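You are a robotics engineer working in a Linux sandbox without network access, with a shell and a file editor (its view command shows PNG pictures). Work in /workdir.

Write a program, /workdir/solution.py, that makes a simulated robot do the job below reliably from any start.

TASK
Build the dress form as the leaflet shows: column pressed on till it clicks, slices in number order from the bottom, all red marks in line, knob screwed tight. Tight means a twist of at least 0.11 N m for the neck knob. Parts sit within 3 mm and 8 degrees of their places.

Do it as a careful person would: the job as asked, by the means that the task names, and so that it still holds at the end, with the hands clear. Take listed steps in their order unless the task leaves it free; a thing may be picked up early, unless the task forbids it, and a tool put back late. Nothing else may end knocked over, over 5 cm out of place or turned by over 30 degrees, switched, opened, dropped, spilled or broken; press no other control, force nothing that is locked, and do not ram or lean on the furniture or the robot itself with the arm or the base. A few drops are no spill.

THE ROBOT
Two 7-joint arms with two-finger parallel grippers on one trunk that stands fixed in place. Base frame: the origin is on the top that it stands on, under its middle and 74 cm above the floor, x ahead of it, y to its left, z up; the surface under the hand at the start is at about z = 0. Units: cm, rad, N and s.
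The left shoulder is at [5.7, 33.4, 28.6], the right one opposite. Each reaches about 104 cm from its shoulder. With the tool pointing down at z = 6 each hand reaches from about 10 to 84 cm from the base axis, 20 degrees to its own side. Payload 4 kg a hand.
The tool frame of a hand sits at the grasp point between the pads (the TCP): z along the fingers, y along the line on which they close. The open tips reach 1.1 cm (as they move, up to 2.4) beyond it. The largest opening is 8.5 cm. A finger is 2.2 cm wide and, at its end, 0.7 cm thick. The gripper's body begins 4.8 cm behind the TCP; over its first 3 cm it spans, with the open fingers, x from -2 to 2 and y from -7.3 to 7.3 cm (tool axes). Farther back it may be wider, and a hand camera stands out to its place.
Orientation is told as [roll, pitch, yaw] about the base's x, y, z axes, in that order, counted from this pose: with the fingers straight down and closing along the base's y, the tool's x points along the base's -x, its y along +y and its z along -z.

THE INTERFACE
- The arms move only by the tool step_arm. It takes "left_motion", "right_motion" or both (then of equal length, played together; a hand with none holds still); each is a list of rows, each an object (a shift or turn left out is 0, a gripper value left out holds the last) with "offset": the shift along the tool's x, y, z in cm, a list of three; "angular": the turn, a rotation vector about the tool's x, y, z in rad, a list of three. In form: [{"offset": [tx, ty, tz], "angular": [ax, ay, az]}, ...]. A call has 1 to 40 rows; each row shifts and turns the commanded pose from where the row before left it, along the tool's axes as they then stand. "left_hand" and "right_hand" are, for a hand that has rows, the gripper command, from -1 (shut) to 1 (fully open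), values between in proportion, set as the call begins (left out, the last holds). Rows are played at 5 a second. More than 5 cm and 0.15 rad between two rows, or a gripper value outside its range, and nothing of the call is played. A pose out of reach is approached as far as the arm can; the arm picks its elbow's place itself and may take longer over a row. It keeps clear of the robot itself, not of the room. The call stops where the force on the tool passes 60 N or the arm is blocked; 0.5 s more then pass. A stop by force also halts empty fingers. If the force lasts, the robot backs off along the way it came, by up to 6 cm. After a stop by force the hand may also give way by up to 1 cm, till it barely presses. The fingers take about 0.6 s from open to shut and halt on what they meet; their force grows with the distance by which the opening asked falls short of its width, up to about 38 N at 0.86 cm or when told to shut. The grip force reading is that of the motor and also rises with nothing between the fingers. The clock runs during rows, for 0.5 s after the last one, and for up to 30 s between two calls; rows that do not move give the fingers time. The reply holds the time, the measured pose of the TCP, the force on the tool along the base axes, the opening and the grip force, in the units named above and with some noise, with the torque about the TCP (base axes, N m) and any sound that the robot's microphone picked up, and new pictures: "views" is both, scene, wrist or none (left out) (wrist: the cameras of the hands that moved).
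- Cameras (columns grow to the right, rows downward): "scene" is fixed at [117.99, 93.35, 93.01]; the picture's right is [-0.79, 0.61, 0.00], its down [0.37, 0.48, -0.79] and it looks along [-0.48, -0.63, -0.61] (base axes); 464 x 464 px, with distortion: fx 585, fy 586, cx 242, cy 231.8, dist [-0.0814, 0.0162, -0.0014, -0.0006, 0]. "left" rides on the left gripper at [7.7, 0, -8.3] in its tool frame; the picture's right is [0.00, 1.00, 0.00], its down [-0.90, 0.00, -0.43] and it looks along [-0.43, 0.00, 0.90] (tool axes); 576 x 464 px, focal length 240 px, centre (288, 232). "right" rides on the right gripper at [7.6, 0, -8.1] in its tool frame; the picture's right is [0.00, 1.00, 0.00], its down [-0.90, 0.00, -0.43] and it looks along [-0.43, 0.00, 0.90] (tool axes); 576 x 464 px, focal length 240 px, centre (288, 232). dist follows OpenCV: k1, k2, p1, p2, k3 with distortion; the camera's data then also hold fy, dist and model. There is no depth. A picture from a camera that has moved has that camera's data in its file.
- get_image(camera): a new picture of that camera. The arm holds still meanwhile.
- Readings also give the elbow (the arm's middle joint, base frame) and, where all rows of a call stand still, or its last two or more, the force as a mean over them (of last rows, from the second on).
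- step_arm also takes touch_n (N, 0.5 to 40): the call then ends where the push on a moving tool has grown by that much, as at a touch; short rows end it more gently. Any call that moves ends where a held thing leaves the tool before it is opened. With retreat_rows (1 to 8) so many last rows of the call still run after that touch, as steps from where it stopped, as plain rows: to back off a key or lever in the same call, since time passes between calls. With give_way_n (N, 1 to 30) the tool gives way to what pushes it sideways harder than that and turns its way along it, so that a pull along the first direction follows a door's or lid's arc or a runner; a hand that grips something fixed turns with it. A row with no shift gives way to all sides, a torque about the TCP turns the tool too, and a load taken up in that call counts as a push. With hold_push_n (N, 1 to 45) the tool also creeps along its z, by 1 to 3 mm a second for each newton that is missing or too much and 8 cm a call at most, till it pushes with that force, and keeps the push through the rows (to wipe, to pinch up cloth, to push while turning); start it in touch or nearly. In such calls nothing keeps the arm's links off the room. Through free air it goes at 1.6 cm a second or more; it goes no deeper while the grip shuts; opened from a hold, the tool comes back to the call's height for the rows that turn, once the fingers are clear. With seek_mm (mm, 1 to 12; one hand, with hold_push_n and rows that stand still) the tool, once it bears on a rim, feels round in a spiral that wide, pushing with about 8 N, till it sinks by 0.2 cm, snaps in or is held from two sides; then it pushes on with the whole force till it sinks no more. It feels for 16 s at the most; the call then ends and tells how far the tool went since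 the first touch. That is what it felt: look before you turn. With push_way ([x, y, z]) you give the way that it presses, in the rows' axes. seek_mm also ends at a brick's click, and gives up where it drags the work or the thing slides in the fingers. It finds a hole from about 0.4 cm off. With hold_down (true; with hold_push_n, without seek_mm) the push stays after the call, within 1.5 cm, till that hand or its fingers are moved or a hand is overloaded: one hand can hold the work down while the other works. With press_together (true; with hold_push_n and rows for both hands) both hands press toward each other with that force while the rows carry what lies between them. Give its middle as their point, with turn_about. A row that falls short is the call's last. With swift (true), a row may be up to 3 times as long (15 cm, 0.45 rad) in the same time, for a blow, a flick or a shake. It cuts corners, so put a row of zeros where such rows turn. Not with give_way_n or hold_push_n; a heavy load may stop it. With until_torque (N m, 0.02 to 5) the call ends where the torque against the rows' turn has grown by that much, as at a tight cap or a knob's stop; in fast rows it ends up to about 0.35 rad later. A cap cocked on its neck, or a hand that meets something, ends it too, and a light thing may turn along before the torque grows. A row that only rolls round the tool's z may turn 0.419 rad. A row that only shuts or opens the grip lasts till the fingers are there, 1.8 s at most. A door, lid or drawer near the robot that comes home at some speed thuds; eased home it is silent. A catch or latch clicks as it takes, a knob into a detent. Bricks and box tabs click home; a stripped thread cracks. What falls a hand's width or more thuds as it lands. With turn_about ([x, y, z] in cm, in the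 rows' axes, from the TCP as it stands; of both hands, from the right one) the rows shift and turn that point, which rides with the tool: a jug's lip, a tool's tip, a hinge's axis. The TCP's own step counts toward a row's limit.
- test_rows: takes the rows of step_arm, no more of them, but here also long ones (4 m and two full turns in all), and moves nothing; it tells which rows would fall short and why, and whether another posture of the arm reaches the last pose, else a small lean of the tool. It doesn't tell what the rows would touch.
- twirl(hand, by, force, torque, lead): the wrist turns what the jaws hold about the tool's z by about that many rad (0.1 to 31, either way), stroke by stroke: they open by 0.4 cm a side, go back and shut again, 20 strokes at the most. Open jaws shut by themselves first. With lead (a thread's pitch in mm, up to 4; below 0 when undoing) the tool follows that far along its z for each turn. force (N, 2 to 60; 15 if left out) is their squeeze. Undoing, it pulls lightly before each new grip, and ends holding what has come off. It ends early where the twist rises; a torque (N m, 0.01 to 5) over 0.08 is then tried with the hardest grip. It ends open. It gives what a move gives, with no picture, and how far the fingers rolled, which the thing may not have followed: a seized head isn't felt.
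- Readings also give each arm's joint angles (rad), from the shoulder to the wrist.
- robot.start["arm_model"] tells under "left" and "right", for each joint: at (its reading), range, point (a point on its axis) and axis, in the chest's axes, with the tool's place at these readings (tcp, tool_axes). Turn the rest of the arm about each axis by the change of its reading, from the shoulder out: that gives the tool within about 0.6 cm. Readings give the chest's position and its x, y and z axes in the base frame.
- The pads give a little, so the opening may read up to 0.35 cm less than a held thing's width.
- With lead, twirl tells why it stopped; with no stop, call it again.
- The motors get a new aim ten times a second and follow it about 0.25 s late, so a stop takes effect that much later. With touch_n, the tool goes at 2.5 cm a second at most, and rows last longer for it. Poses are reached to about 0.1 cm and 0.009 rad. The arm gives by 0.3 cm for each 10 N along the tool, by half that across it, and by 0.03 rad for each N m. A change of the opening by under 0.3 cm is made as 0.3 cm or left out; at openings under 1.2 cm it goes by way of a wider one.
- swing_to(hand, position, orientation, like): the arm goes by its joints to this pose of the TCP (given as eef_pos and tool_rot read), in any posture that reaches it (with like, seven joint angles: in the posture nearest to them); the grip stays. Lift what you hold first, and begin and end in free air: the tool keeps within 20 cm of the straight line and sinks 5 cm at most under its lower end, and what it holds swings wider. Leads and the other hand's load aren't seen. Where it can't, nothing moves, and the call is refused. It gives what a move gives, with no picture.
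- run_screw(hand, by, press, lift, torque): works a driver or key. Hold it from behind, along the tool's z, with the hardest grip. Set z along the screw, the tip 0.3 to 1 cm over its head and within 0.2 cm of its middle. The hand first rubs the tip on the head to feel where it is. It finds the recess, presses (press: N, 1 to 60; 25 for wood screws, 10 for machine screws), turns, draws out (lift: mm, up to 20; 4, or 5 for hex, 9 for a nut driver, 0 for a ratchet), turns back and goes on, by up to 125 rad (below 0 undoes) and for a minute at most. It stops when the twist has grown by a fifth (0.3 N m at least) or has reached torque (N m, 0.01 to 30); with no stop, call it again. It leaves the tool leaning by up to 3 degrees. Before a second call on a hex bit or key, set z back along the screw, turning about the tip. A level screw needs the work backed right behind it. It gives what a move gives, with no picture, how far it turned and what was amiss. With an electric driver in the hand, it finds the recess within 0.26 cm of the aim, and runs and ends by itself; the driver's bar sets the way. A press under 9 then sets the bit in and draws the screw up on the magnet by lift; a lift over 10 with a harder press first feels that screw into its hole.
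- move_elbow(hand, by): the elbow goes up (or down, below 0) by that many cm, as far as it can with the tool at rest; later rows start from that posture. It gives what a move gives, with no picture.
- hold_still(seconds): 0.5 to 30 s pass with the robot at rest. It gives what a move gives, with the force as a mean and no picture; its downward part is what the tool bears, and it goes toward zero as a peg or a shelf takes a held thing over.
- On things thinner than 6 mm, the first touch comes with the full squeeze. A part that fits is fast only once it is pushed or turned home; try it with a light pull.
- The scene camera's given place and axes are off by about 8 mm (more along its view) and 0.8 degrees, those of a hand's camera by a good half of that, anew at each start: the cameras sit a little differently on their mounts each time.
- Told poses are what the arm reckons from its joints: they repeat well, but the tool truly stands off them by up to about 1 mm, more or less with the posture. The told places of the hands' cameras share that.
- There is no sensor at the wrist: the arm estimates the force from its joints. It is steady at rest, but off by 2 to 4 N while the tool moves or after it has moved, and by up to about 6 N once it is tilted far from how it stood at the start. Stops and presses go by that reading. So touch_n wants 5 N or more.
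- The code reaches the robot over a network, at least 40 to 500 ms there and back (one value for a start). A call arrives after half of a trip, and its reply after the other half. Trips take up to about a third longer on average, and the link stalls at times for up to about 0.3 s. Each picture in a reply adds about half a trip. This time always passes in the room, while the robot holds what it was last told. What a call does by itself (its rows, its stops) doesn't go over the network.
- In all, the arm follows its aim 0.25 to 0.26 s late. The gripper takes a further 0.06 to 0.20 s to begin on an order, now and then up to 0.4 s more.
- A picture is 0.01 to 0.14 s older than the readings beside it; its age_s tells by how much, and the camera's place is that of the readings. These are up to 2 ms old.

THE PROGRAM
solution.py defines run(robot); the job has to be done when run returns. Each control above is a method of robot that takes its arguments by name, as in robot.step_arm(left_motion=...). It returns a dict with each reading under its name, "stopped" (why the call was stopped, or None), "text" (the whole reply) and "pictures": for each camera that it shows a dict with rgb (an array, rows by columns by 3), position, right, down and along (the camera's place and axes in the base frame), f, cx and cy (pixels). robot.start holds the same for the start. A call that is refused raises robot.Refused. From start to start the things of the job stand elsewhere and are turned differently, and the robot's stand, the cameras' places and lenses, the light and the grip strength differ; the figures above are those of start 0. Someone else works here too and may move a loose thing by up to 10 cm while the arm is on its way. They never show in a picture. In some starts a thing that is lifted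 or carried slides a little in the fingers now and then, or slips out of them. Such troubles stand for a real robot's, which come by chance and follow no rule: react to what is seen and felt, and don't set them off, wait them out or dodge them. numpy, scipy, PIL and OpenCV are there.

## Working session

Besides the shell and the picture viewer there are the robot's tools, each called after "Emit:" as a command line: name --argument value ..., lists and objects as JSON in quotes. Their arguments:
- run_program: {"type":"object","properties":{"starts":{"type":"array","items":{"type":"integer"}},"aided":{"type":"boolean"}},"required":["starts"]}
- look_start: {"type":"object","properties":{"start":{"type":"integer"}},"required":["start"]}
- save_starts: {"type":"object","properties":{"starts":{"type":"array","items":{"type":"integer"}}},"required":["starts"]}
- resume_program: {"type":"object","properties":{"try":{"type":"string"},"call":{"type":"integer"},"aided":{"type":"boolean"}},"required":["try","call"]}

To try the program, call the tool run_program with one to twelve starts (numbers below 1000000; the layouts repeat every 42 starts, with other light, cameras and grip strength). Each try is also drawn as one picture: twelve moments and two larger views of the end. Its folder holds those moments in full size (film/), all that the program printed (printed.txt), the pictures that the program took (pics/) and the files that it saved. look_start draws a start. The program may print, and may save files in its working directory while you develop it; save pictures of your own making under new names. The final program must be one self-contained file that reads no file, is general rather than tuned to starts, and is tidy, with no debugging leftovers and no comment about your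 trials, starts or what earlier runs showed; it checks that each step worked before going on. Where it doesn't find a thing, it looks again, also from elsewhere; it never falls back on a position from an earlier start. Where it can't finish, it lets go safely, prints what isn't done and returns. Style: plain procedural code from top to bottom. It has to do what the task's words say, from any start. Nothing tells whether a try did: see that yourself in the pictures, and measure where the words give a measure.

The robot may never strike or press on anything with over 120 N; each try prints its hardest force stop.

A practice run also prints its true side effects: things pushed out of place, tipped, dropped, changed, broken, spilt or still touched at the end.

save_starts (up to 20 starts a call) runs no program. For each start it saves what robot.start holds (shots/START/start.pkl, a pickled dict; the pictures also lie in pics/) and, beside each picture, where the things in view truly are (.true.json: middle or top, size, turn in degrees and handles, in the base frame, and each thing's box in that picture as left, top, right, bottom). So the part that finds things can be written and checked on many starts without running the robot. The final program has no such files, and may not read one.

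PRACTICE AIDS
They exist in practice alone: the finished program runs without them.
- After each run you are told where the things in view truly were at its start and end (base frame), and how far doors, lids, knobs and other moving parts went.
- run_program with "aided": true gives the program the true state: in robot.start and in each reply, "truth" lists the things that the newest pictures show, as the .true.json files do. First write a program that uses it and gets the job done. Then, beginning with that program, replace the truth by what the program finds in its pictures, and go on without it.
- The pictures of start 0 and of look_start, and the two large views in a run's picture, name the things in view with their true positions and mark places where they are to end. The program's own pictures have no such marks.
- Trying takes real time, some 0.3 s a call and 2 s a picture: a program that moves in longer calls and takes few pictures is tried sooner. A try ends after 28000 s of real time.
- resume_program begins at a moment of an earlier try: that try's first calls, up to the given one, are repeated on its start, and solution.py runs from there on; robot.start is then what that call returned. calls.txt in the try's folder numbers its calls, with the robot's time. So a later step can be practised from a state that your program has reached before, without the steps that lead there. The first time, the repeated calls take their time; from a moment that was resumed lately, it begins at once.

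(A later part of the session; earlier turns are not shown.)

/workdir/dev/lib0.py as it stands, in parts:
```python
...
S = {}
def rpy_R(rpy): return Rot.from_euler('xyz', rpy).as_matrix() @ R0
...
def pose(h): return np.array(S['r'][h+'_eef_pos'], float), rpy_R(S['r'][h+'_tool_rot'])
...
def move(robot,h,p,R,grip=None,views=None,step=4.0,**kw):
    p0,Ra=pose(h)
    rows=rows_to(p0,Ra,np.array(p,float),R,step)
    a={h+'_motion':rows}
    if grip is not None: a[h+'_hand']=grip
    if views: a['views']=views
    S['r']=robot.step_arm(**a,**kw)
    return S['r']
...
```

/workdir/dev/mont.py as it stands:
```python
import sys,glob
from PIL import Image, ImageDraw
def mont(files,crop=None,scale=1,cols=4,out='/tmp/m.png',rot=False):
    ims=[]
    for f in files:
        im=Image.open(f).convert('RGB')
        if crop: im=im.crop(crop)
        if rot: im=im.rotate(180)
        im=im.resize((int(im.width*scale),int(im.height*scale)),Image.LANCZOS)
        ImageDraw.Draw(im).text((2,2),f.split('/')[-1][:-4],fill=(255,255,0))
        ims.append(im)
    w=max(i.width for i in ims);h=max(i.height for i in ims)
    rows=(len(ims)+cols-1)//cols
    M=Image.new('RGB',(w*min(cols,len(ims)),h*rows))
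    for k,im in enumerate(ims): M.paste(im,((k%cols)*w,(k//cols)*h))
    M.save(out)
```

Emit:
run_program --starts '[0]'

```text
start 0: the program crashed; ended at 66 s after 28 calls; force stops 0; side effects: none; picture: runs/004_start0/film.png
truly, at the start (base frame, cm): form foot middle [51.5, 7.0, 2.7], turned 90.0 degrees; form slice middle [48.9, 19.2, 2.2], turned 84.0 degrees; form slice middle [39.0, -5.2, 2.2], turned 97.0 degrees; form slice middle [57.0, -14.7, 2.2], turned 175.0 degrees; form slice middle [39.2, 36.6, 2.2], turned -45.0 degrees; form slice middle [59.2, -27.1, 2.2], turned 141.0 degrees; form slice middle [53.9, 48.7, 1.9], turned 1.0 degrees; form slice middle [56.2, 28.5, 2.2], turned 80.0 degrees; form slice middle [42.9, -31.9, 2.2], turned -156.0 degrees; form slice middle [57.3, 18.0, 2.2], turned -91.0 degrees; form slice middle [39.6, -16.6, 2.2], turned 94.0 degrees; form slice middle [49.1, -5.2, 2.2], turned 84.0 degrees; form slice middle [64.8, 36.6, 1.9], turned -97.0 degrees; form slice middle [38.9, 22.7, 2.2], turned 67.0 degrees; form slice middle [48.9, -16.6, 3.4], turned 90.0 degrees; form neck middle [55.7, -36.2, 1.1], turned -22.0 degrees
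truly, at the end (base frame, cm): form foot middle [51.5, 7.0, 2.7], turned 90.0 degrees; form slice middle [48.9, 19.2, 2.2], turned 84.0 degrees; form slice middle [39.0, -5.2, 2.2], turned 97.0 degrees; form slice middle [57.0, -14.7, 2.2], turned 175.0 degrees; form slice middle [39.2, 36.6, 2.2], turned -46.0 degrees; form slice middle [59.2, -27.1, 2.2], turned 141.0 degrees; form slice middle [53.9, 48.7, 1.9], turned 1.0 degrees; form slice middle [56.2, 28.5, 2.2], turned 80.0 degrees; form slice middle [42.9, -31.9, 2.2], turned -156.0 degrees; form slice middle [57.3, 18.0, 2.2], turned -91.0 degrees; form slice middle [39.6, -16.6, 2.2], turned 94.0 degrees; form slice middle [49.1, -5.2, 2.2], turned 84.0 degrees; form slice middle [64.8, 36.6, 1.9], turned -97.0 degrees; form slice middle [38.9, 22.7, 2.2], turned 67.0 degrees; form slice middle [48.9, -16.6, 3.4], turned 90.0 degrees; form neck middle [55.7, -36.2, 1.1], turned -22.0 degrees
orce on the tool changed by as much as was asked; the commanded pose now lies on the row's line, as far along as the tool got
    [47.03, 29.48, 3.25] [0.1, 0.5, 2.1]
t: 34.3
left_eef_pos: [47.03, 29.48, 3.25]
left_tool_rot: [0.0, 0.003, 0.005]
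left_ft_force: [0.1, 0.5, 2.1]
left_mean force: [0.09, 0.53, 2.11]
left_torque: [-0.2, 0.05, 0.15]
left_grip_width: 5.48
left_grip_force: 0.0
left_joint angles: [-0.499, 0.906, -0.913, 1.946, 0.998, 0.833, 2.154]
left_elbow: [34.4, 49.41, 54.98]
right_eef_pos: [44.27, -12.26, 27.67]
right_tool_rot: [0.0, 0.0, 0.0]
right_ft_force: [0.1, 0.0, 0.0]
right_mean force: [0.19, -0.08, -0.19]
right_torque: [0.0, 0.01, -0.01]
right_grip_width: 8.53
right_grip_force: 0.2
right_joint angles: [0.059, 0.4, -0.628, 1.541, 0.241, 1.279, 2.421]
right_elbow: [21.99, -32.71, 67.5]
chest position: [-0.0, 0.0, 28.56]
chest axes: [[1.0, 0.0, 0.0], [0.0, 1.0, 0.0], [0.0, 0.0, 1.0]]
{'stopped': None, 'text': 'right hand would fall short: row 1, 2, 3, 4, 5, 6 (row 1: joint 4 at its end (1 is at the shoulder); short by 4.3 cm and 0.0 rad; no clear posture reaches the last pose from here)', 'right hand would fall short': 'row 1, 2, 3, 4, 5, 6 (row 1: joint 4 at its end (1 is at the shoulder); short by 4.3 cm and 0.0 rad; no clear posture reaches the last pose from here)', 'pictures': {}}
([-0.22, 0.52, -0.42, 1.84, -1.43, 1.24, -0.84], [25.9, -38.1, 65.3], 48.6)
([0.13, 0.4, -0.17, 1.55, 0.07, 1.19, 1.27], [22.2, 31.5, 67.42], 52.8)
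([0.67, 0.43, 0.63, 1.57, -0.26, 1.23, 0.0], [20.41, 22.39, 66.7], 57.5)
Traceback (most recent call last):
  File "solution.py", line 59, in run
    swing(robot,'right',[45,-5,40],rpy_R([0,-0.7,3.14])); robot.get_image(camera='right');print(j('right'))
    ~~~~~^^^^^^^^^^^^^^^^^^^^^^^^^^^^^^^^^^^^^^^^^^^^^^^
  File "solution.py", line 34, in swing
    S['r']=robot.swing_to(hand=h,position=[float(v) for v in p],orientation=[float(v) for v in R_rpy(R)],**kw)
           ~~~~~~~~~~~~~~^^^^^^^^^^^^^^^^^^^^^^^^^^^^^^^^^^^^^^^^^^^^^^^^^^^^^^^^^^^^^^^^^^^^^^^^^^^^^^^^^^^^^
Refused: it found no way there; nothing moved
```

```bash
cd /workdir/dev; head -12 ../runs/004_start0/printed.txt | cut -c1-150; python3 -c "
from mont import *
f=sorted(glob.glob('../runs/004_start0/pics/*.png'))[3:]
print(f)
mont(f[:3],scale=1.1,cols=3,out='/tmp/a.png')
"
```

```text
([-0.54, 0.82, -1.02, 1.95, 0.9, 0.92, 2.19], [31.58, 49.31, 57.7], 1.8)
-1 0.0 [47.02, 29.44, 3.62] [-0.8, -0.1, -0.1] stopped in row 15 (left hand): the force on the tool changed by as much as was asked; the commanded pos
    [47.03, 29.45, 3.62] [-0.5, -0.2, -0.4]
-0.5 2.08 [47.05, 29.54, 3.63] [-0.4, 0.6, -0.5] stopped in row 13 (left hand): the force on the tool changed by as much as was asked; the commanded p
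    [47.05, 29.55, 3.63] [-0.7, 0.7, -0.7]
0 4.29 [46.95, 29.5, 3.46] [-0.6, 0.8, 1.8] stopped in row 15 (left hand): the force on the tool changed by as much as was asked; the commanded pose n
    [46.95, 29.5, 3.46] [-0.6, 0.5, 1.5]
0.3 5.48 [47.03, 29.48, 3.24] [0.1, 0.6, 2.1] stopped in row 16 (left hand): the force on the tool changed by as much as was asked; the commanded pose
    [47.03, 29.48, 3.25] [0.1, 0.5, 2.1]
t: 34.3
left_eef_pos: [47.03, 29.48, 3.25]
left_tool_rot: [0.0, 0.003, 0.005]
['../runs/004_start0/pics/028_right.png', '../runs/004_start0/pics/030_right.png', '../runs/004_start0/pics/033_right.png']
```

View /tmp/a.png

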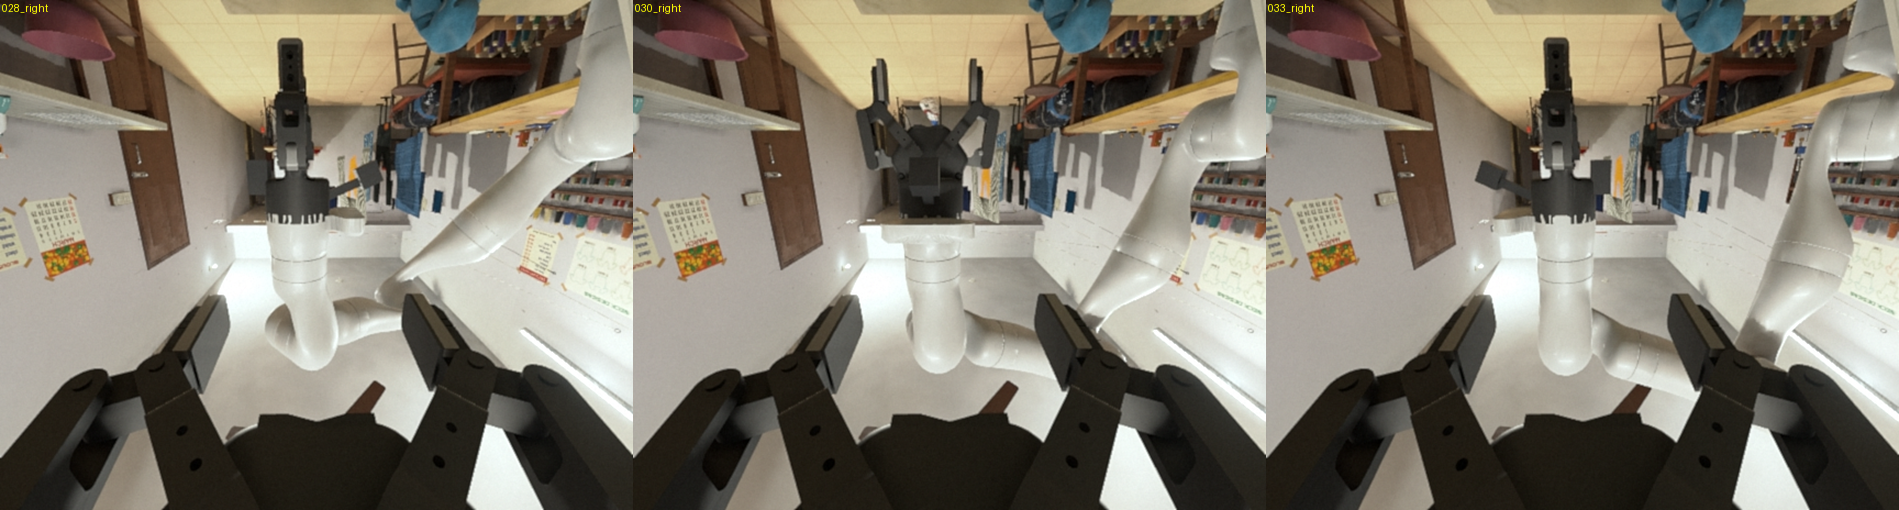

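```bash
cd /workdir/dev; cat > dv.py <<'EOF'
import json,pickle,glob,numpy as np,cv2
from PIL import Image
def loadpic(f):
    p=json.load(open(f[:-4]+'.json'))
    for k in ('position','right','down','along','dist'):
        if k in p: p[k]=np.array(p[k],float)
    p['rgb']=np.array(Image.open(f).convert('RGB'))
    return p
def proj(p,X):
    d=X-p['position']; x=d@p['right'];y=d@p['down'];z=d@p['along']
    x=x/z;y=y/z
    if 'dist' in p:
        k1,k2,p1,p2,k3=p['dist'];r2=x*x+y*y;g=1+k1*r2+k2*r2*r2+k3*r2**3
        x,y=x*g+2*p1*x*y+p2*(r2+2*x*x),y*g+p1*(r2+2*y*y)+2*p2*x*y
    return np.stack([p['f']*x+p['cx'],p.get('fy',p['f'])*y+p['cy']],-1)
def plane(p,o,u,v,ur,vr,res,grid=1.0):
    a,b=np.meshgrid(np.arange(ur[0],ur[1],res),np.arange(vr[0],vr[1],res))
    X=np.array(o)+a[...,None]*np.array(u)+b[...,None]*np.array(v)
    m=proj(p,X).astype(np.float32)
    im=cv2.remap(p['rgb'],m[...,0]-0.5,m[...,1]-0.5,cv2.INTER_CUBIC)
    if grid:
        for i in np.arange(np.ceil(ur[0]/grid),ur[1]/grid):
            for j in np.arange(np.ceil(vr[0]/grid),vr[1]/grid):
                c=(int((i*grid-ur[0])/res+.5),int((j*grid-vr[0])/res+.5))
                cv2.circle(im,c,2 if (i%5==0 and j%5==0) else 1,(255,0,0) if i==0 or j==0 else (0,200,255),-1)
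    return im
def save(ims,cols=4,out='/tmp/m.png'):
    h=max(i.shape[0] for i in ims);w=max(i.shape[1] for i in ims);rows=(len(ims)+cols-1)//cols
    M=np.zeros((rows*h,min(cols,len(ims))*w,3),np.uint8)
    for k,i in enumerate(ims): M[k//cols*h:k//cols*h+i.shape[0],k%cols*w:k%cols*w+i.shape[1]]=i
    Image.fromarray(M).save(out)
EOF
python3 -c "
from dv import *
f=sorted(glob.glob('../runs/004_start0/pics/*.png'))[3:]
save([plane(loadpic(x),[50,22,25],[-1,0,0],[0,0,1],(-11,11),(-3,26),0.04) for x in f[:2]],cols=3)
"
```

```text
(no output)
```

View /tmp/m.png

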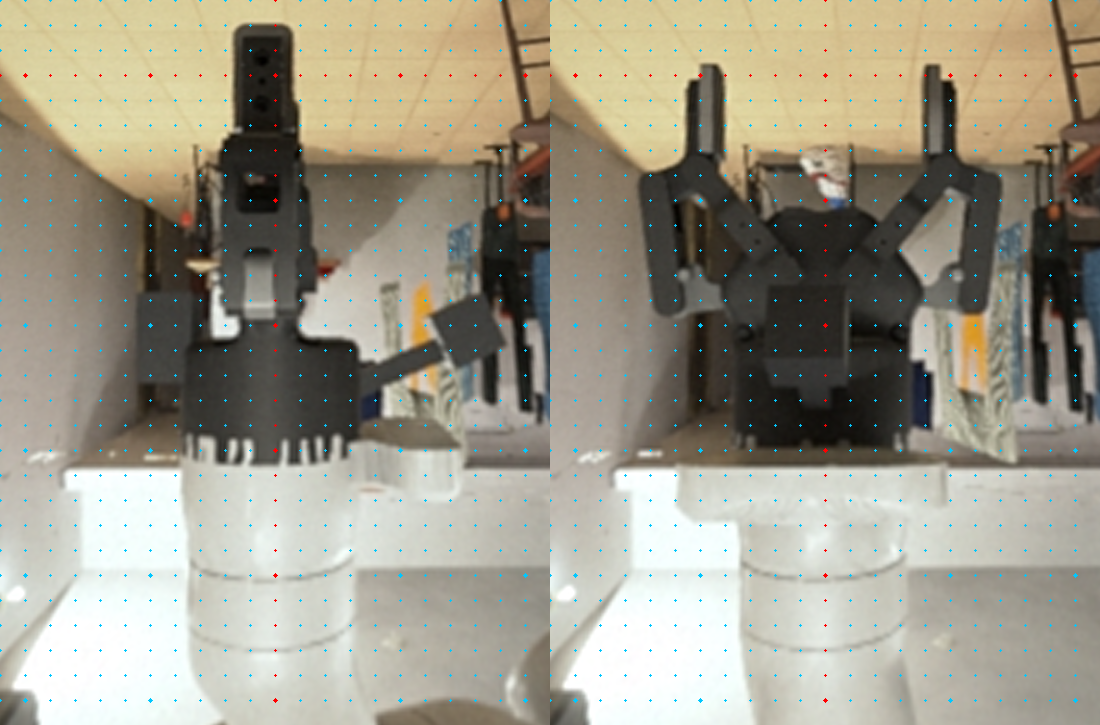

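```bash
cd /workdir/dev; cat > t1.py <<'EOF'
from dv import *
ims=[]
for s in [0,1,4,5,7,9,13,18]:
    p=loadpic(f'../shots/{s}/pics/000_scene.png')
    im=plane(p,[0,0,1.2],[0,-1,0],[-1,0,0],(-65,55),(-95,15),0.26,grid=10)
    ims.append(im)
save(ims,4)
EOF
python3 t1.py
```

```text
(no output)
```

View /tmp/m.png

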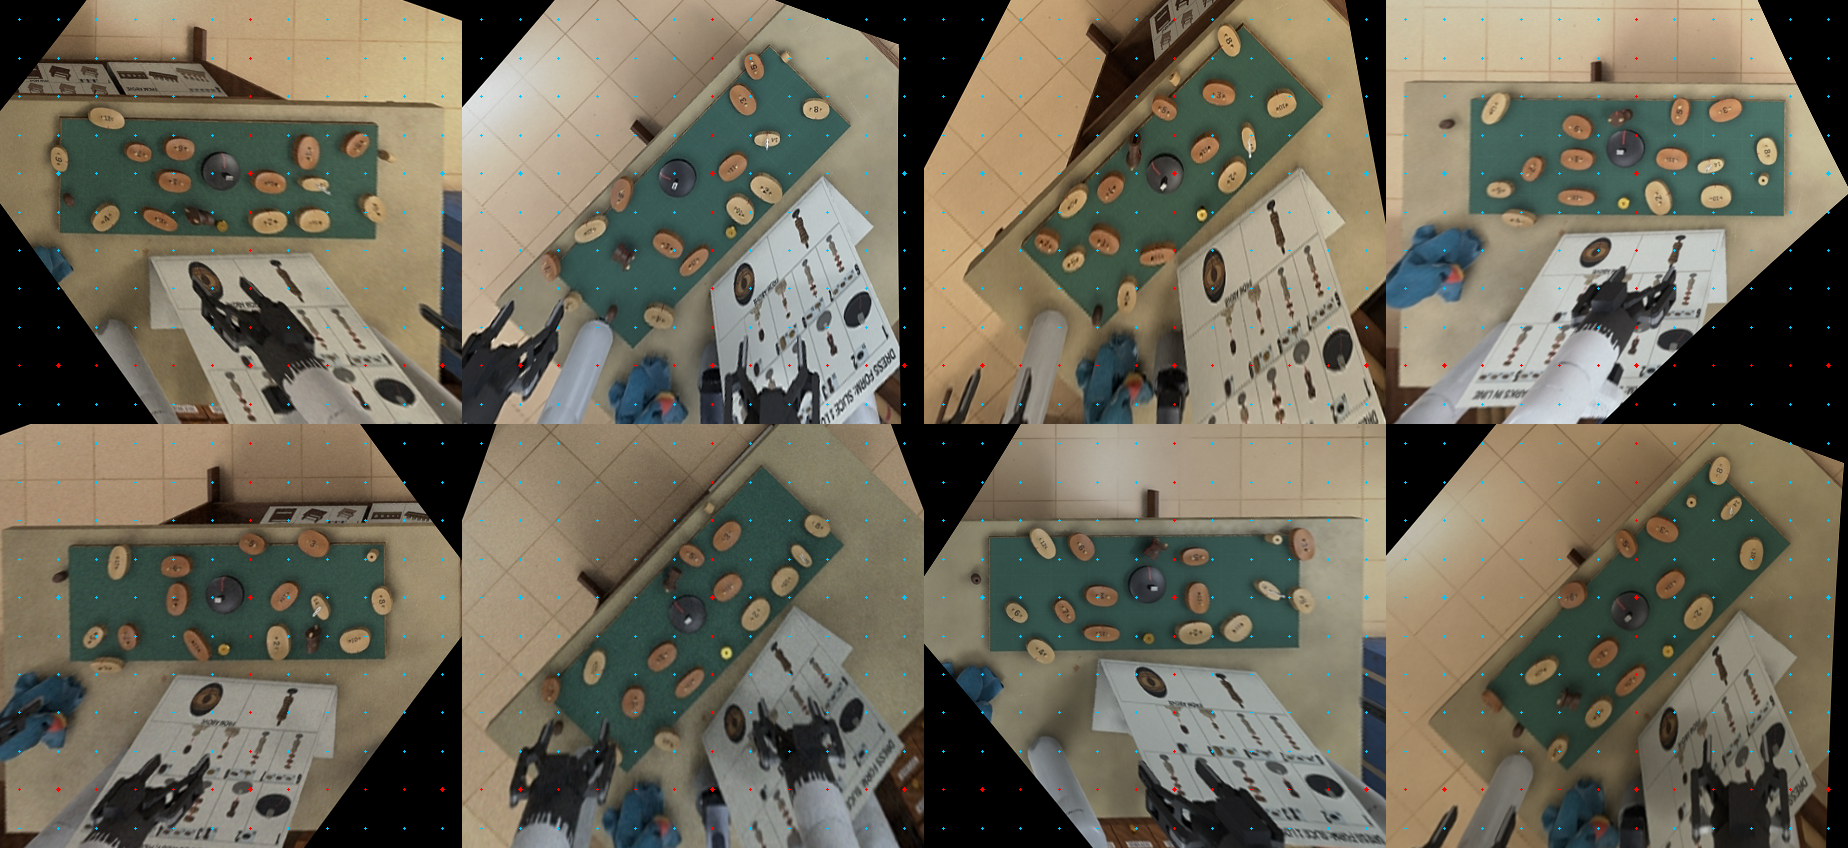

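```bash
cd /workdir/dev && cat > e3.py <<'EOF'
def run(robot):
    S['r']=robot.start
    log=[]
    def go(h,p,o):
        p0,Ra=pose(h); q0=S['r'][h+'_joint angles']
        t=time.time()
        r=move(robot,h,p,rpy_R(o))
        log.append((h,q0,p0,Ra,np.array(p,float),rpy_R(o),r[h+'_joint angles'],r['stopped']))
        print(h,p,o,r[h+'_eef_pos'],r[h+'_tool_rot'],r[h+'_joint angles'],r['t'],round(time.time()-t,1),r['stopped'])
    go('left',[40,48,35],[0,0,0])
    for p,y in [([70,-20,20],0),([70,-20,10],-1.5),([40,-30,20],-3),([50,7,30],-4.5),([50,7,10],-3),([40,12,15],-1.5),([45,-15,30],0),([70,-20,20],-2),([50,5,25],-4),([35,-35,20],-2),([50,5,25],-1),([45,-15,30],0)]:
        go('right',p,[0,0,y])
    go('right',[45,-15,30],[0,0,0.5]);go('right',[45,-15,30],[0,0,1.0]);go('right',[45,-15,30],[0,0,1.5]);go('right',[45,-15,30],[0,0,0])
    go('right',[50,5,25],[0,0,-1.57])
    for d in [(0,0,0),(0.03,0,0),(0.03,0,0),(0.03,0,0),(0.03,0,0),(-0.03,0,0),(-0.03,0,0),(-0.03,0,0),(0,0.03,0),(0,0.03,0),(0,0.03,0),(0,-0.05,0),(0,-0.05,0),(0,0,0.5),(0,0,0.5),(0,0,0.5),(0,0,-0.5),(0,0,0)]:
        r=S['r']=robot.step_arm(right_motion=[{'offset':list(d)},{},{}]); print(d,r['right_eef_pos'],r['right_tool_rot'],r['right_ft_force'])
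    for k in range(4):
        go('right',[50,5,25],[0,0,-1.57])
    pickle.dump((robot.start['arm_model'],log),open('log.pkl','wb'))
EOF
cat lib0.py e3.py > ../solution.py
```

```text
(no output)
```

Emit:
run_program --starts '[0]'

```text
start 0: the program ran to its end; ended at 75 s after 40 calls; force stops 0; side effects: none; picture: runs/005_start0/film.png
truly, at the start (base frame, cm): form foot middle [51.5, 7.0, 2.7], turned 90.0 degrees; form slice middle [48.9, 19.2, 2.2], turned 84.0 degrees; form slice middle [39.0, -5.2, 2.2], turned 97.0 degrees; form slice middle [57.0, -14.7, 2.2], turned 175.0 degrees; form slice middle [39.2, 36.6, 2.2], turned -45.0 degrees; form slice middle [59.2, -27.1, 2.2], turned 141.0 degrees; form slice middle [53.9, 48.7, 1.9], turned 1.0 degrees; form slice middle [56.2, 28.5, 2.2], turned 80.0 degrees; form slice middle [42.9, -31.9, 2.2], turned -156.0 degrees; form slice middle [57.3, 18.0, 2.2], turned -91.0 degrees; form slice middle [39.6, -16.6, 2.2], turned 94.0 degrees; form slice middle [49.1, -5.2, 2.2], turned 84.0 degrees; form slice middle [64.8, 36.6, 1.9], turned -97.0 degrees; form slice middle [38.9, 22.7, 2.2], turned 67.0 degrees; form slice middle [48.9, -16.6, 3.4], turned 90.0 degrees; form neck middle [55.7, -36.2, 1.1], turned -22.0 degrees
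truly, at the end (base frame, cm): form foot middle [51.5, 7.0, 2.7], turned 90.0 degrees; form slice middle [48.9, 19.2, 2.2], turned 84.0 degrees; form slice middle [39.0, -5.2, 2.2], turned 97.0 degrees; form slice middle [57.0, -14.7, 2.2], turned 175.0 degrees; form slice middle [39.2, 36.6, 2.2], turned -45.0 degrees; form slice middle [59.2, -27.1, 2.2], turned 141.0 degrees; form slice middle [53.9, 48.7, 1.9], turned 1.0 degrees; form slice middle [56.2, 28.5, 2.2], turned 80.0 degrees; form slice middle [42.9, -31.9, 2.2], turned -156.0 degrees; form slice middle [57.3, 18.0, 2.2], turned -91.0 degrees; form slice middle [39.6, -16.6, 2.2], turned 94.0 degrees; form slice middle [49.1, -5.2, 2.2], turned 84.0 degrees; form slice middle [64.8, 36.6, 1.9], turned -97.0 degrees; form slice middle [38.9, 22.7, 2.2], turned 67.0 degrees; form slice middle [48.9, -16.6, 3.4], turned 90.0 degrees; form neck middle [55.7, -36.2, 1.1], turned -22.0 degrees
03] 39.5 1.3 None
right [45, -15, 30] [0, 0, 1.0] [45.01, -15.06, 30.04] [0.0, 0.002, 1.0] [-0.344, 0.7, -1.447, 1.492, 0.695, 1.553, 3.061] 40.9 1.0 None
right [45, -15, 30] [0, 0, 1.5] [44.94, -15.0, 29.86] [-0.005, 0.002, 1.421] [-0.211, 1.161, -2.065, 1.504, 1.148, 2.051, 3.061] 42.4 1.1 None
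right [45, -15, 30] [0, 0, 0] [44.93, -14.92, 30.03] [0.0, 0.0, -0.005] [-0.34, 0.827, -1.628, 1.494, 0.831, 1.665, 1.923] 45.2 1.8 None
right [50, 5, 25] [0, 0, -1.57] [49.9, 4.98, 25.0] [-0.004, 0.003, -1.566] [0.318, 0.888, -1.03, 1.004, 0.723, 1.571, 0.449] 48.4 2.4 None
(0, 0, 0) [49.91, 4.94, 25.03] [-0.003, 0.004, -1.564] [-1.2, 0.0, -1.3]
(0.03, 0, 0) [49.9, 4.94, 25.02] [-0.003, 0.004, -1.564] [-1.3, 0.1, -1.7]
(0.03, 0, 0) [49.93, 5.05, 25.02] [-0.003, 0.004, -1.564] [-1.2, 0.8, -1.4]
(0.03, 0, 0) [49.93, 5.04, 25.03] [-0.003, 0.004, -1.564] [-1.3, 0.8, -1.7]
(0.03, 0, 0) [49.93, 5.05, 25.03] [-0.003, 0.004, -1.564] [-1.3, 0.7, -1.6]
(-0.03, 0, 0) [49.93, 5.05, 25.03] [-0.003, 0.004, -1.564] [-1.3, 0.7, -1.6]
(-0.03, 0, 0) [49.93, 5.04, 25.03] [-0.003, 0.004, -1.564] [-1.4, 0.9, -1.6]
(-0.03, 0, 0) [49.93, 5.05, 25.03] [-0.003, 0.004, -1.564] [-1.3, 0.7, -1.6]
(0, 0.03, 0) [49.93, 5.04, 25.03] [-0.003, 0.004, -1.564] [-1.2, 0.7, -1.6]
(0, 0.03, 0) [50.03, 4.96, 25.01] [-0.003, 0.004, -1.564] [-1.3, 1.0, -1.8]
(0, 0.03, 0) [50.03, 4.97, 25.02] [-0.003, 0.004, -1.564] [-1.3, 0.8, -1.6]
(0, -0.05, 0) [50.03, 4.96, 25.02] [-0.003, 0.004, -1.564] [-1.1, 0.7, -2.0]
(0, -0.05, 0) [49.95, 5.0, 25.0] [-0.003, 0.004, -1.564] [-1.3, 0.8, -0.9]
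(0, 0, 0.5) [49.92, 4.96, 24.53] [-0.003, 0.004, -1.564] [-1.9, 0.4, -0.9]
(0, 0, 0.5) [49.93, 4.97, 24.0] [-0.003, 0.004, -1.564] [-1.1, -0.1, -0.1]
(0, 0, 0.5) [49.94, 5.0, 23.52] [-0.003, 0.004, -1.564] [-0.5, 0.1, -0.2]
(0, 0, -0.5) [49.94, 4.99, 24.02] [-0.003, 0.004, -1.564] [-0.9, -0.2, -0.6]
(0, 0, 0) [49.94, 4.99, 24.01] [-0.003, 0.004, -1.564] [-0.9, 0.1, -0.6]
right [50, 5, 25] [0, 0, -1.57] [50.0, 5.02, 24.99] [0.003, -0.001, -1.574] [0.325, 0.885, -1.016, 1.004, 0.721, 1.566, 0.443] 72.1 0.7 None
right [50, 5, 25] [0, 0, -1.57] [49.98, 5.02, 24.97] [0.003, -0.002, -1.573] [0.325, 0.885, -1.016, 1.005, 0.721, 1.566, 0.443] 72.9 0.6 None
right [50, 5, 25] [0, 0, -1.57] [50.02, 4.99, 25.01] [-0.004, 0.003, -1.564] [0.319, 0.888, -1.021, 1.0, 0.717, 1.567, 0.457] 73.8 0.6 None
right [50, 5, 25] [0, 0, -1.57] [49.96, 4.97, 24.99] [0.003, -0.002, -1.573] [0.323, 0.883, -1.016, 1.009, 0.721, 1.564, 0.443] 74.7 0.5 None
```

```bash
cd /workdir; cat runs/005_start0/printed.txt | cut -c1-200 | head -30
```

```text
left [40, 48, 35] [0, 0, 0] [39.9, 48.04, 35.05] [-0.002, -0.002, 0.0] [-1.367, 0.604, -1.639, 1.538, 0.602, 1.634, 2.901] 2.0 1.5 None
right [70, -20, 20] [0, 0, 0] [70.07, -20.07, 19.91] [0.002, 0.002, 0.0] [0.051, 0.988, -0.504, 0.691, 0.414, 1.529, 2.779] 4.2 1.5 None
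right [70, -20, 10] [0, 0, -1.5] [70.01, -19.87, 10.05] [0.0, -0.002, -1.503] [0.124, 1.021, -0.211, 0.883, 0.19, 1.253, 1.344] 7.1 1.9 None
right [40, -30, 20] [0, 0, -3] [39.96, -30.25, 19.86] [0.0, 0.004, -3.0] [0.164, 0.209, 0.103, 2.007, -0.028, 0.922, 0.098] 10.1 2.4 None
right [50, 7, 30] [0, 0, -4.5] [49.93, 7.13, 30.05] [-0.002, 0.003, 1.787] [0.909, 0.744, 0.449, 0.817, -0.295, 1.628, -1.943] 13.0 2.0 None
right [50, 7, 10] [0, 0, -3] [49.93, 6.96, 9.98] [-0.007, -0.007, -2.997] [0.78, 0.859, 0.098, 1.216, -0.096, 1.073, -0.524] 15.8 2.1 None
right [40, 12, 15] [0, 0, -1.5] [39.99, 12.06, 14.95] [0.003, -0.005, -1.501] [0.782, 0.759, -0.276, 1.281, 0.216, 1.133, 0.564] 18.7 1.9 None
right [45, -15, 30] [0, 0, 0] [44.96, -15.05, 30.05] [0.002, 0.0, 0.002] [-0.056, 0.38, -0.7, 1.503, 0.246, 1.347, 2.48] 21.8 2.4 None
right [70, -20, 20] [0, 0, -2] [70.0, -20.06, 19.92] [0.002, -0.003, -2.009] [0.157, 0.948, -0.136, 0.705, 0.115, 1.496, 0.887] 25.4 2.5 None
right [50, 5, 25] [0, 0, -4] [49.86, 4.82, 25.13] [-0.007, 0.002, 2.28] [0.838, 0.689, 0.271, 1.054, -0.173, 1.412, -1.463] 29.1 2.7 None
right [35, -35, 20] [0, 0, -2] [35.24, -35.02, 20.09] [-0.004, 0.003, -1.993] [-0.337, 0.122, -0.284, 2.117, 0.037, 0.909, 1.182] 32.8 2.6 None
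right [50, 5, 25] [0, 0, -1] [50.08, 5.08, 24.71] [-0.005, -0.004, -1.003] [0.476, 0.768, -0.546, 1.005, 0.374, 1.459, 1.204] 35.7 2.2 None
right [45, -15, 30] [0, 0, 0] [44.99, -15.13, 30.0] [0.007, -0.002, 0.004] [-0.178, 0.433, -0.902, 1.504, 0.339, 1.365, 2.398] 38.0 1.5 None
right [45, -15, 30] [0, 0, 0.5] [45.03, -14.99, 29.99] [0.0, 0.003, 0.497] [-0.236, 0.496, -1.052, 1.492, 0.431, 1.408, 2.803] 39.5 1.3 None
right [45, -15, 30] [0, 0, 1.0] [45.01, -15.06, 30.04] [0.0, 0.002, 1.0] [-0.344, 0.7, -1.447, 1.492, 0.695, 1.553, 3.061] 40.9 1.0 None
right [45, -15, 30] [0, 0, 1.5] [44.94, -15.0, 29.86] [-0.005, 0.002, 1.421] [-0.211, 1.161, -2.065, 1.504, 1.148, 2.051, 3.061] 42.4 1.1 None
right [45, -15, 30] [0, 0, 0] [44.93, -14.92, 30.03] [0.0, 0.0, -0.005] [-0.34, 0.827, -1.628, 1.494, 0.831, 1.665, 1.923] 45.2 1.8 None
right [50, 5, 25] [0, 0, -1.57] [49.9, 4.98, 25.0] [-0.004, 0.003, -1.566] [0.318, 0.888, -1.03, 1.004, 0.723, 1.571, 0.449] 48.4 2.4 None
(0, 0, 0) [49.91, 4.94, 25.03] [-0.003, 0.004, -1.564] [-1.2, 0.0, -1.3]
(0.03, 0, 0) [49.9, 4.94, 25.02] [-0.003, 0.004, -1.564] [-1.3, 0.1, -1.7]
(0.03, 0, 0) [49.93, 5.05, 25.02] [-0.003, 0.004, -1.564] [-1.2, 0.8, -1.4]
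(0.03, 0, 0) [49.93, 5.04, 25.03] [-0.003, 0.004, -1.564] [-1.3, 0.8, -1.7]
(0.03, 0, 0) [49.93, 5.05, 25.03] [-0.003, 0.004, -1.564] [-1.3, 0.7, -1.6]
(-0.03, 0, 0) [49.93, 5.05, 25.03] [-0.003, 0.004, -1.564] [-1.3, 0.7, -1.6]
(-0.03, 0, 0) [49.93, 5.04, 25.03] [-0.003, 0.004, -1.564] [-1.4, 0.9, -1.6]
(-0.03, 0, 0) [49.93, 5.05, 25.03] [-0.003, 0.004, -1.564] [-1.3, 0.7, -1.6]
(0, 0.03, 0) [49.93, 5.04, 25.03] [-0.003, 0.004, -1.564] [-1.2, 0.7, -1.6]
(0, 0.03, 0) [50.03, 4.96, 25.01] [-0.003, 0.004, -1.564] [-1.3, 1.0, -1.8]
(0, 0.03, 0) [50.03, 4.97, 25.02] [-0.003, 0.004, -1.564] [-1.3, 0.8, -1.6]
(0, -0.05, 0) [50.03, 4.96, 25.02] [-0.003, 0.004, -1.564] [-1.1, 0.7, -2.0]
```

```bash
cd /workdir/dev && cat > p1_geo.py <<'EOF'
"""Builds the dress form: column, slices 1 to 14, neck, collar and knob."""
import math

import cv2
import numpy as np
from scipy import ndimage
from scipy.spatial.transform import Rotation

# Lengths are in cm and angles in rad. A pose is a 4 x 4 matrix, in the base frame unless told.
HANDS = ("left", "right")
UP = np.array([0.0, 0.0, 1.0])
DOWNWARD = np.diag([-1.0, 1.0, -1.0])
FULL_OPENING = 8.5

state = {}


# ---------------------------------------------------------------- poses

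def pose(place=(0, 0, 0), axes=None):
    result = np.eye(4)
    result[:3, 3] = place
    if axes is not None:
        result[:3, :3] = axes
    return result


def shift(x=0.0, y=0.0, z=0.0):
    return pose((x, y, z))


def turn(x=0.0, y=0.0, z=0.0):
    return pose(axes=Rotation.from_rotvec([x, y, z]).as_matrix())


def inverse(frame):
    return pose(-frame[:3, :3].T @ frame[:3, 3], frame[:3, :3].T)


def carry(frame, points):
    return np.asarray(points) @ frame[:3, :3].T + frame[:3, 3]


def unit(vectors):
    return vectors / (np.linalg.norm(vectors, axis=-1, keepdims=True) + 1e-12)


def wrap(angle):
    return (angle + math.pi) % (2 * math.pi) - math.pi


def heading(frame):
    return math.atan2(frame[1, 0], frame[0, 0])


def tilt(frame):
    return math.acos(np.clip(frame[2, 2], -1, 1))


def rotation_vector(axes):
    return Rotation.from_matrix(axes).as_rotvec()


def apart(first, second):
    """Distance and angle between two poses."""
    return (np.linalg.norm(first[:3, 3] - second[:3, 3]),
            np.linalg.norm(rotation_vector(first[:3, :3].T @ second[:3, :3])))


def level(place, yaw):
    return shift(*place) @ turn(z=yaw)


def tool_at(place, yaw):
    return level(place, yaw) @ pose(axes=DOWNWARD)


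def lean_to(direction):
    """The shortest rotation vector that turns the vertical into this direction."""
    across = np.cross(UP, direction)
    return unit(across) * math.atan2(np.linalg.norm(across), direction[2])
EOF
cat > t2.py <<'EOF'
exec(open('p1_geo.py').read())
import pickle
model,log=pickle.load(open('../runs/005_start0/log.pkl','rb'))
def chain(hand,q):
    m=model[hand]; n=len(q)
    R=np.tile(np.eye(3),(n,1,1)); t=np.tile([0,0,28.56],(n,1)).astype(float)
    pts=np.empty((n,7,3)); ax=np.empty((n,7,3))
    for i in range(7):
        w=np.array(m['axis'][i]);p=np.array(m['point'][i])
        pts[:,i]=R@p+t; ax[:,i]=R@w
        R=R@Rotation.from_rotvec(np.outer(q[:,i]-m['at'][i],w)).as_matrix()
        t=pts[:,i]-R@p
    return R@np.array(m['tcp'])+t, R@np.array(m['tool_axes']).T, pts, ax
for sc in [100,30]:
  for h,q0,p0,Ra,p1,R1,q1,st in log[:16]:
    q=np.array([q0]); rv=rotation_vector(Ra.T@R1)
    for s in np.linspace(0,1,40)[1:]:
        for it in range(2):
            p,R,pts,ax=chain(h,q)
            Rt=Ra@Rotation.from_rotvec(rv*s).as_matrix()
            e=np.r_[(p0+(p1-p0)*s-p[0])/sc,rotation_vector(Rt@R[0].T)]
            J=np.r_[np.cross(ax[0],p[0]-pts[0]).T/sc,ax[0].T]
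            q=q+J.T@np.linalg.solve(J@J.T+1e-5*np.eye(6),e)
    if sc==100: print(np.round(q[0]-q1,2),np.round(q1,2),np.round(chain(h,np.array([q1]))[0][0]-p1,2))
EOF
python3 t2.py
```

```text
[ 0.   -0.04  0.06 -0.   -0.04 -0.03  0.05] [-1.37  0.6  -1.64  1.54  0.6   1.63  2.9 ] [-0.09  0.02  0.03]
[ 0.   -0.    0.01  0.   -0.01 -0.   -0.  ] [ 0.05  0.99 -0.5   0.69  0.41  1.53  2.78] [ 0.07 -0.02 -0.04]
[-0.   -0.   -0.    0.   -0.   -0.    0.01] [ 0.12  1.02 -0.21  0.88  0.19  1.25  1.34] [ 0.02  0.2  -0.01]
[ 0.02  0.    0.02 -0.01 -0.    0.01 -0.01] [ 0.16  0.21  0.1   2.01 -0.03  0.92  0.1 ] [-0.01 -0.2  -0.12]
[-0.07 -0.01 -0.18 -0.    0.11 -0.02 -0.06] [ 0.91  0.74  0.45  0.82 -0.3   1.63 -1.94] [0.01 0.1  0.03]
[-0.   -0.   -0.01 -0.    0.02 -0.   -0.02] [ 0.78  0.86  0.1   1.22 -0.1   1.07 -0.52] [-0.1  -0.   -0.08]
[-0.   -0.    0.    0.   -0.01 -0.01  0.01] [ 0.78  0.76 -0.28  1.28  0.22  1.13  0.56] [-0.06  0.1  -0.06]
[-0.01  0.01 -0.02 -0.    0.01  0.   -0.01] [-0.06  0.38 -0.7   1.5   0.25  1.35  2.48] [-0.04 -0.05  0.07]
[-0.   -0.    0.    0.   -0.01 -0.    0.01] [ 0.16  0.95 -0.14  0.7   0.12  1.5   0.89] [-0.   -0.08 -0.14]
[-0.    0.01  0.   -0.02 -0.01  0.01  0.01] [ 0.84  0.69  0.27  1.05 -0.17  1.41 -1.46] [-0.16 -0.18  0.11]
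[ 0.36 -0.02  0.39  0.02 -0.05 -0.01  0.05] [-0.34  0.12 -0.28  2.12  0.04  0.91  1.18] [ 0.25 -0.04  0.08]
[-0.01 -0.01 -0.01  0.01  0.   -0.    0.  ] [ 0.48  0.77 -0.55  1.    0.37  1.46  1.2 ] [ 0.14  0.07 -0.3 ]
[ 0.01  0.01 -0.   -0.01  0.01  0.01 -0.01] [-0.18  0.43 -0.9   1.5   0.34  1.36  2.4 ] [ 0.03 -0.19 -0.03]
[ 0.01 -0.01  0.02  0.   -0.02 -0.01  0.02] [-0.24  0.5  -1.05  1.49  0.43  1.41  2.8 ] [ 0.05 -0.04 -0.08]
[ 0.05 -0.15  0.26  0.   -0.18 -0.11  0.17] [-0.34  0.7  -1.45  1.49  0.7   1.55  3.06] [ 0.02 -0.08  0.  ]
[-0.14 -0.38  0.5  -0.01 -0.36 -0.43  0.41] [-0.21  1.16 -2.06  1.5   1.15  2.05  3.06] [-0.09  0.05 -0.12]
```

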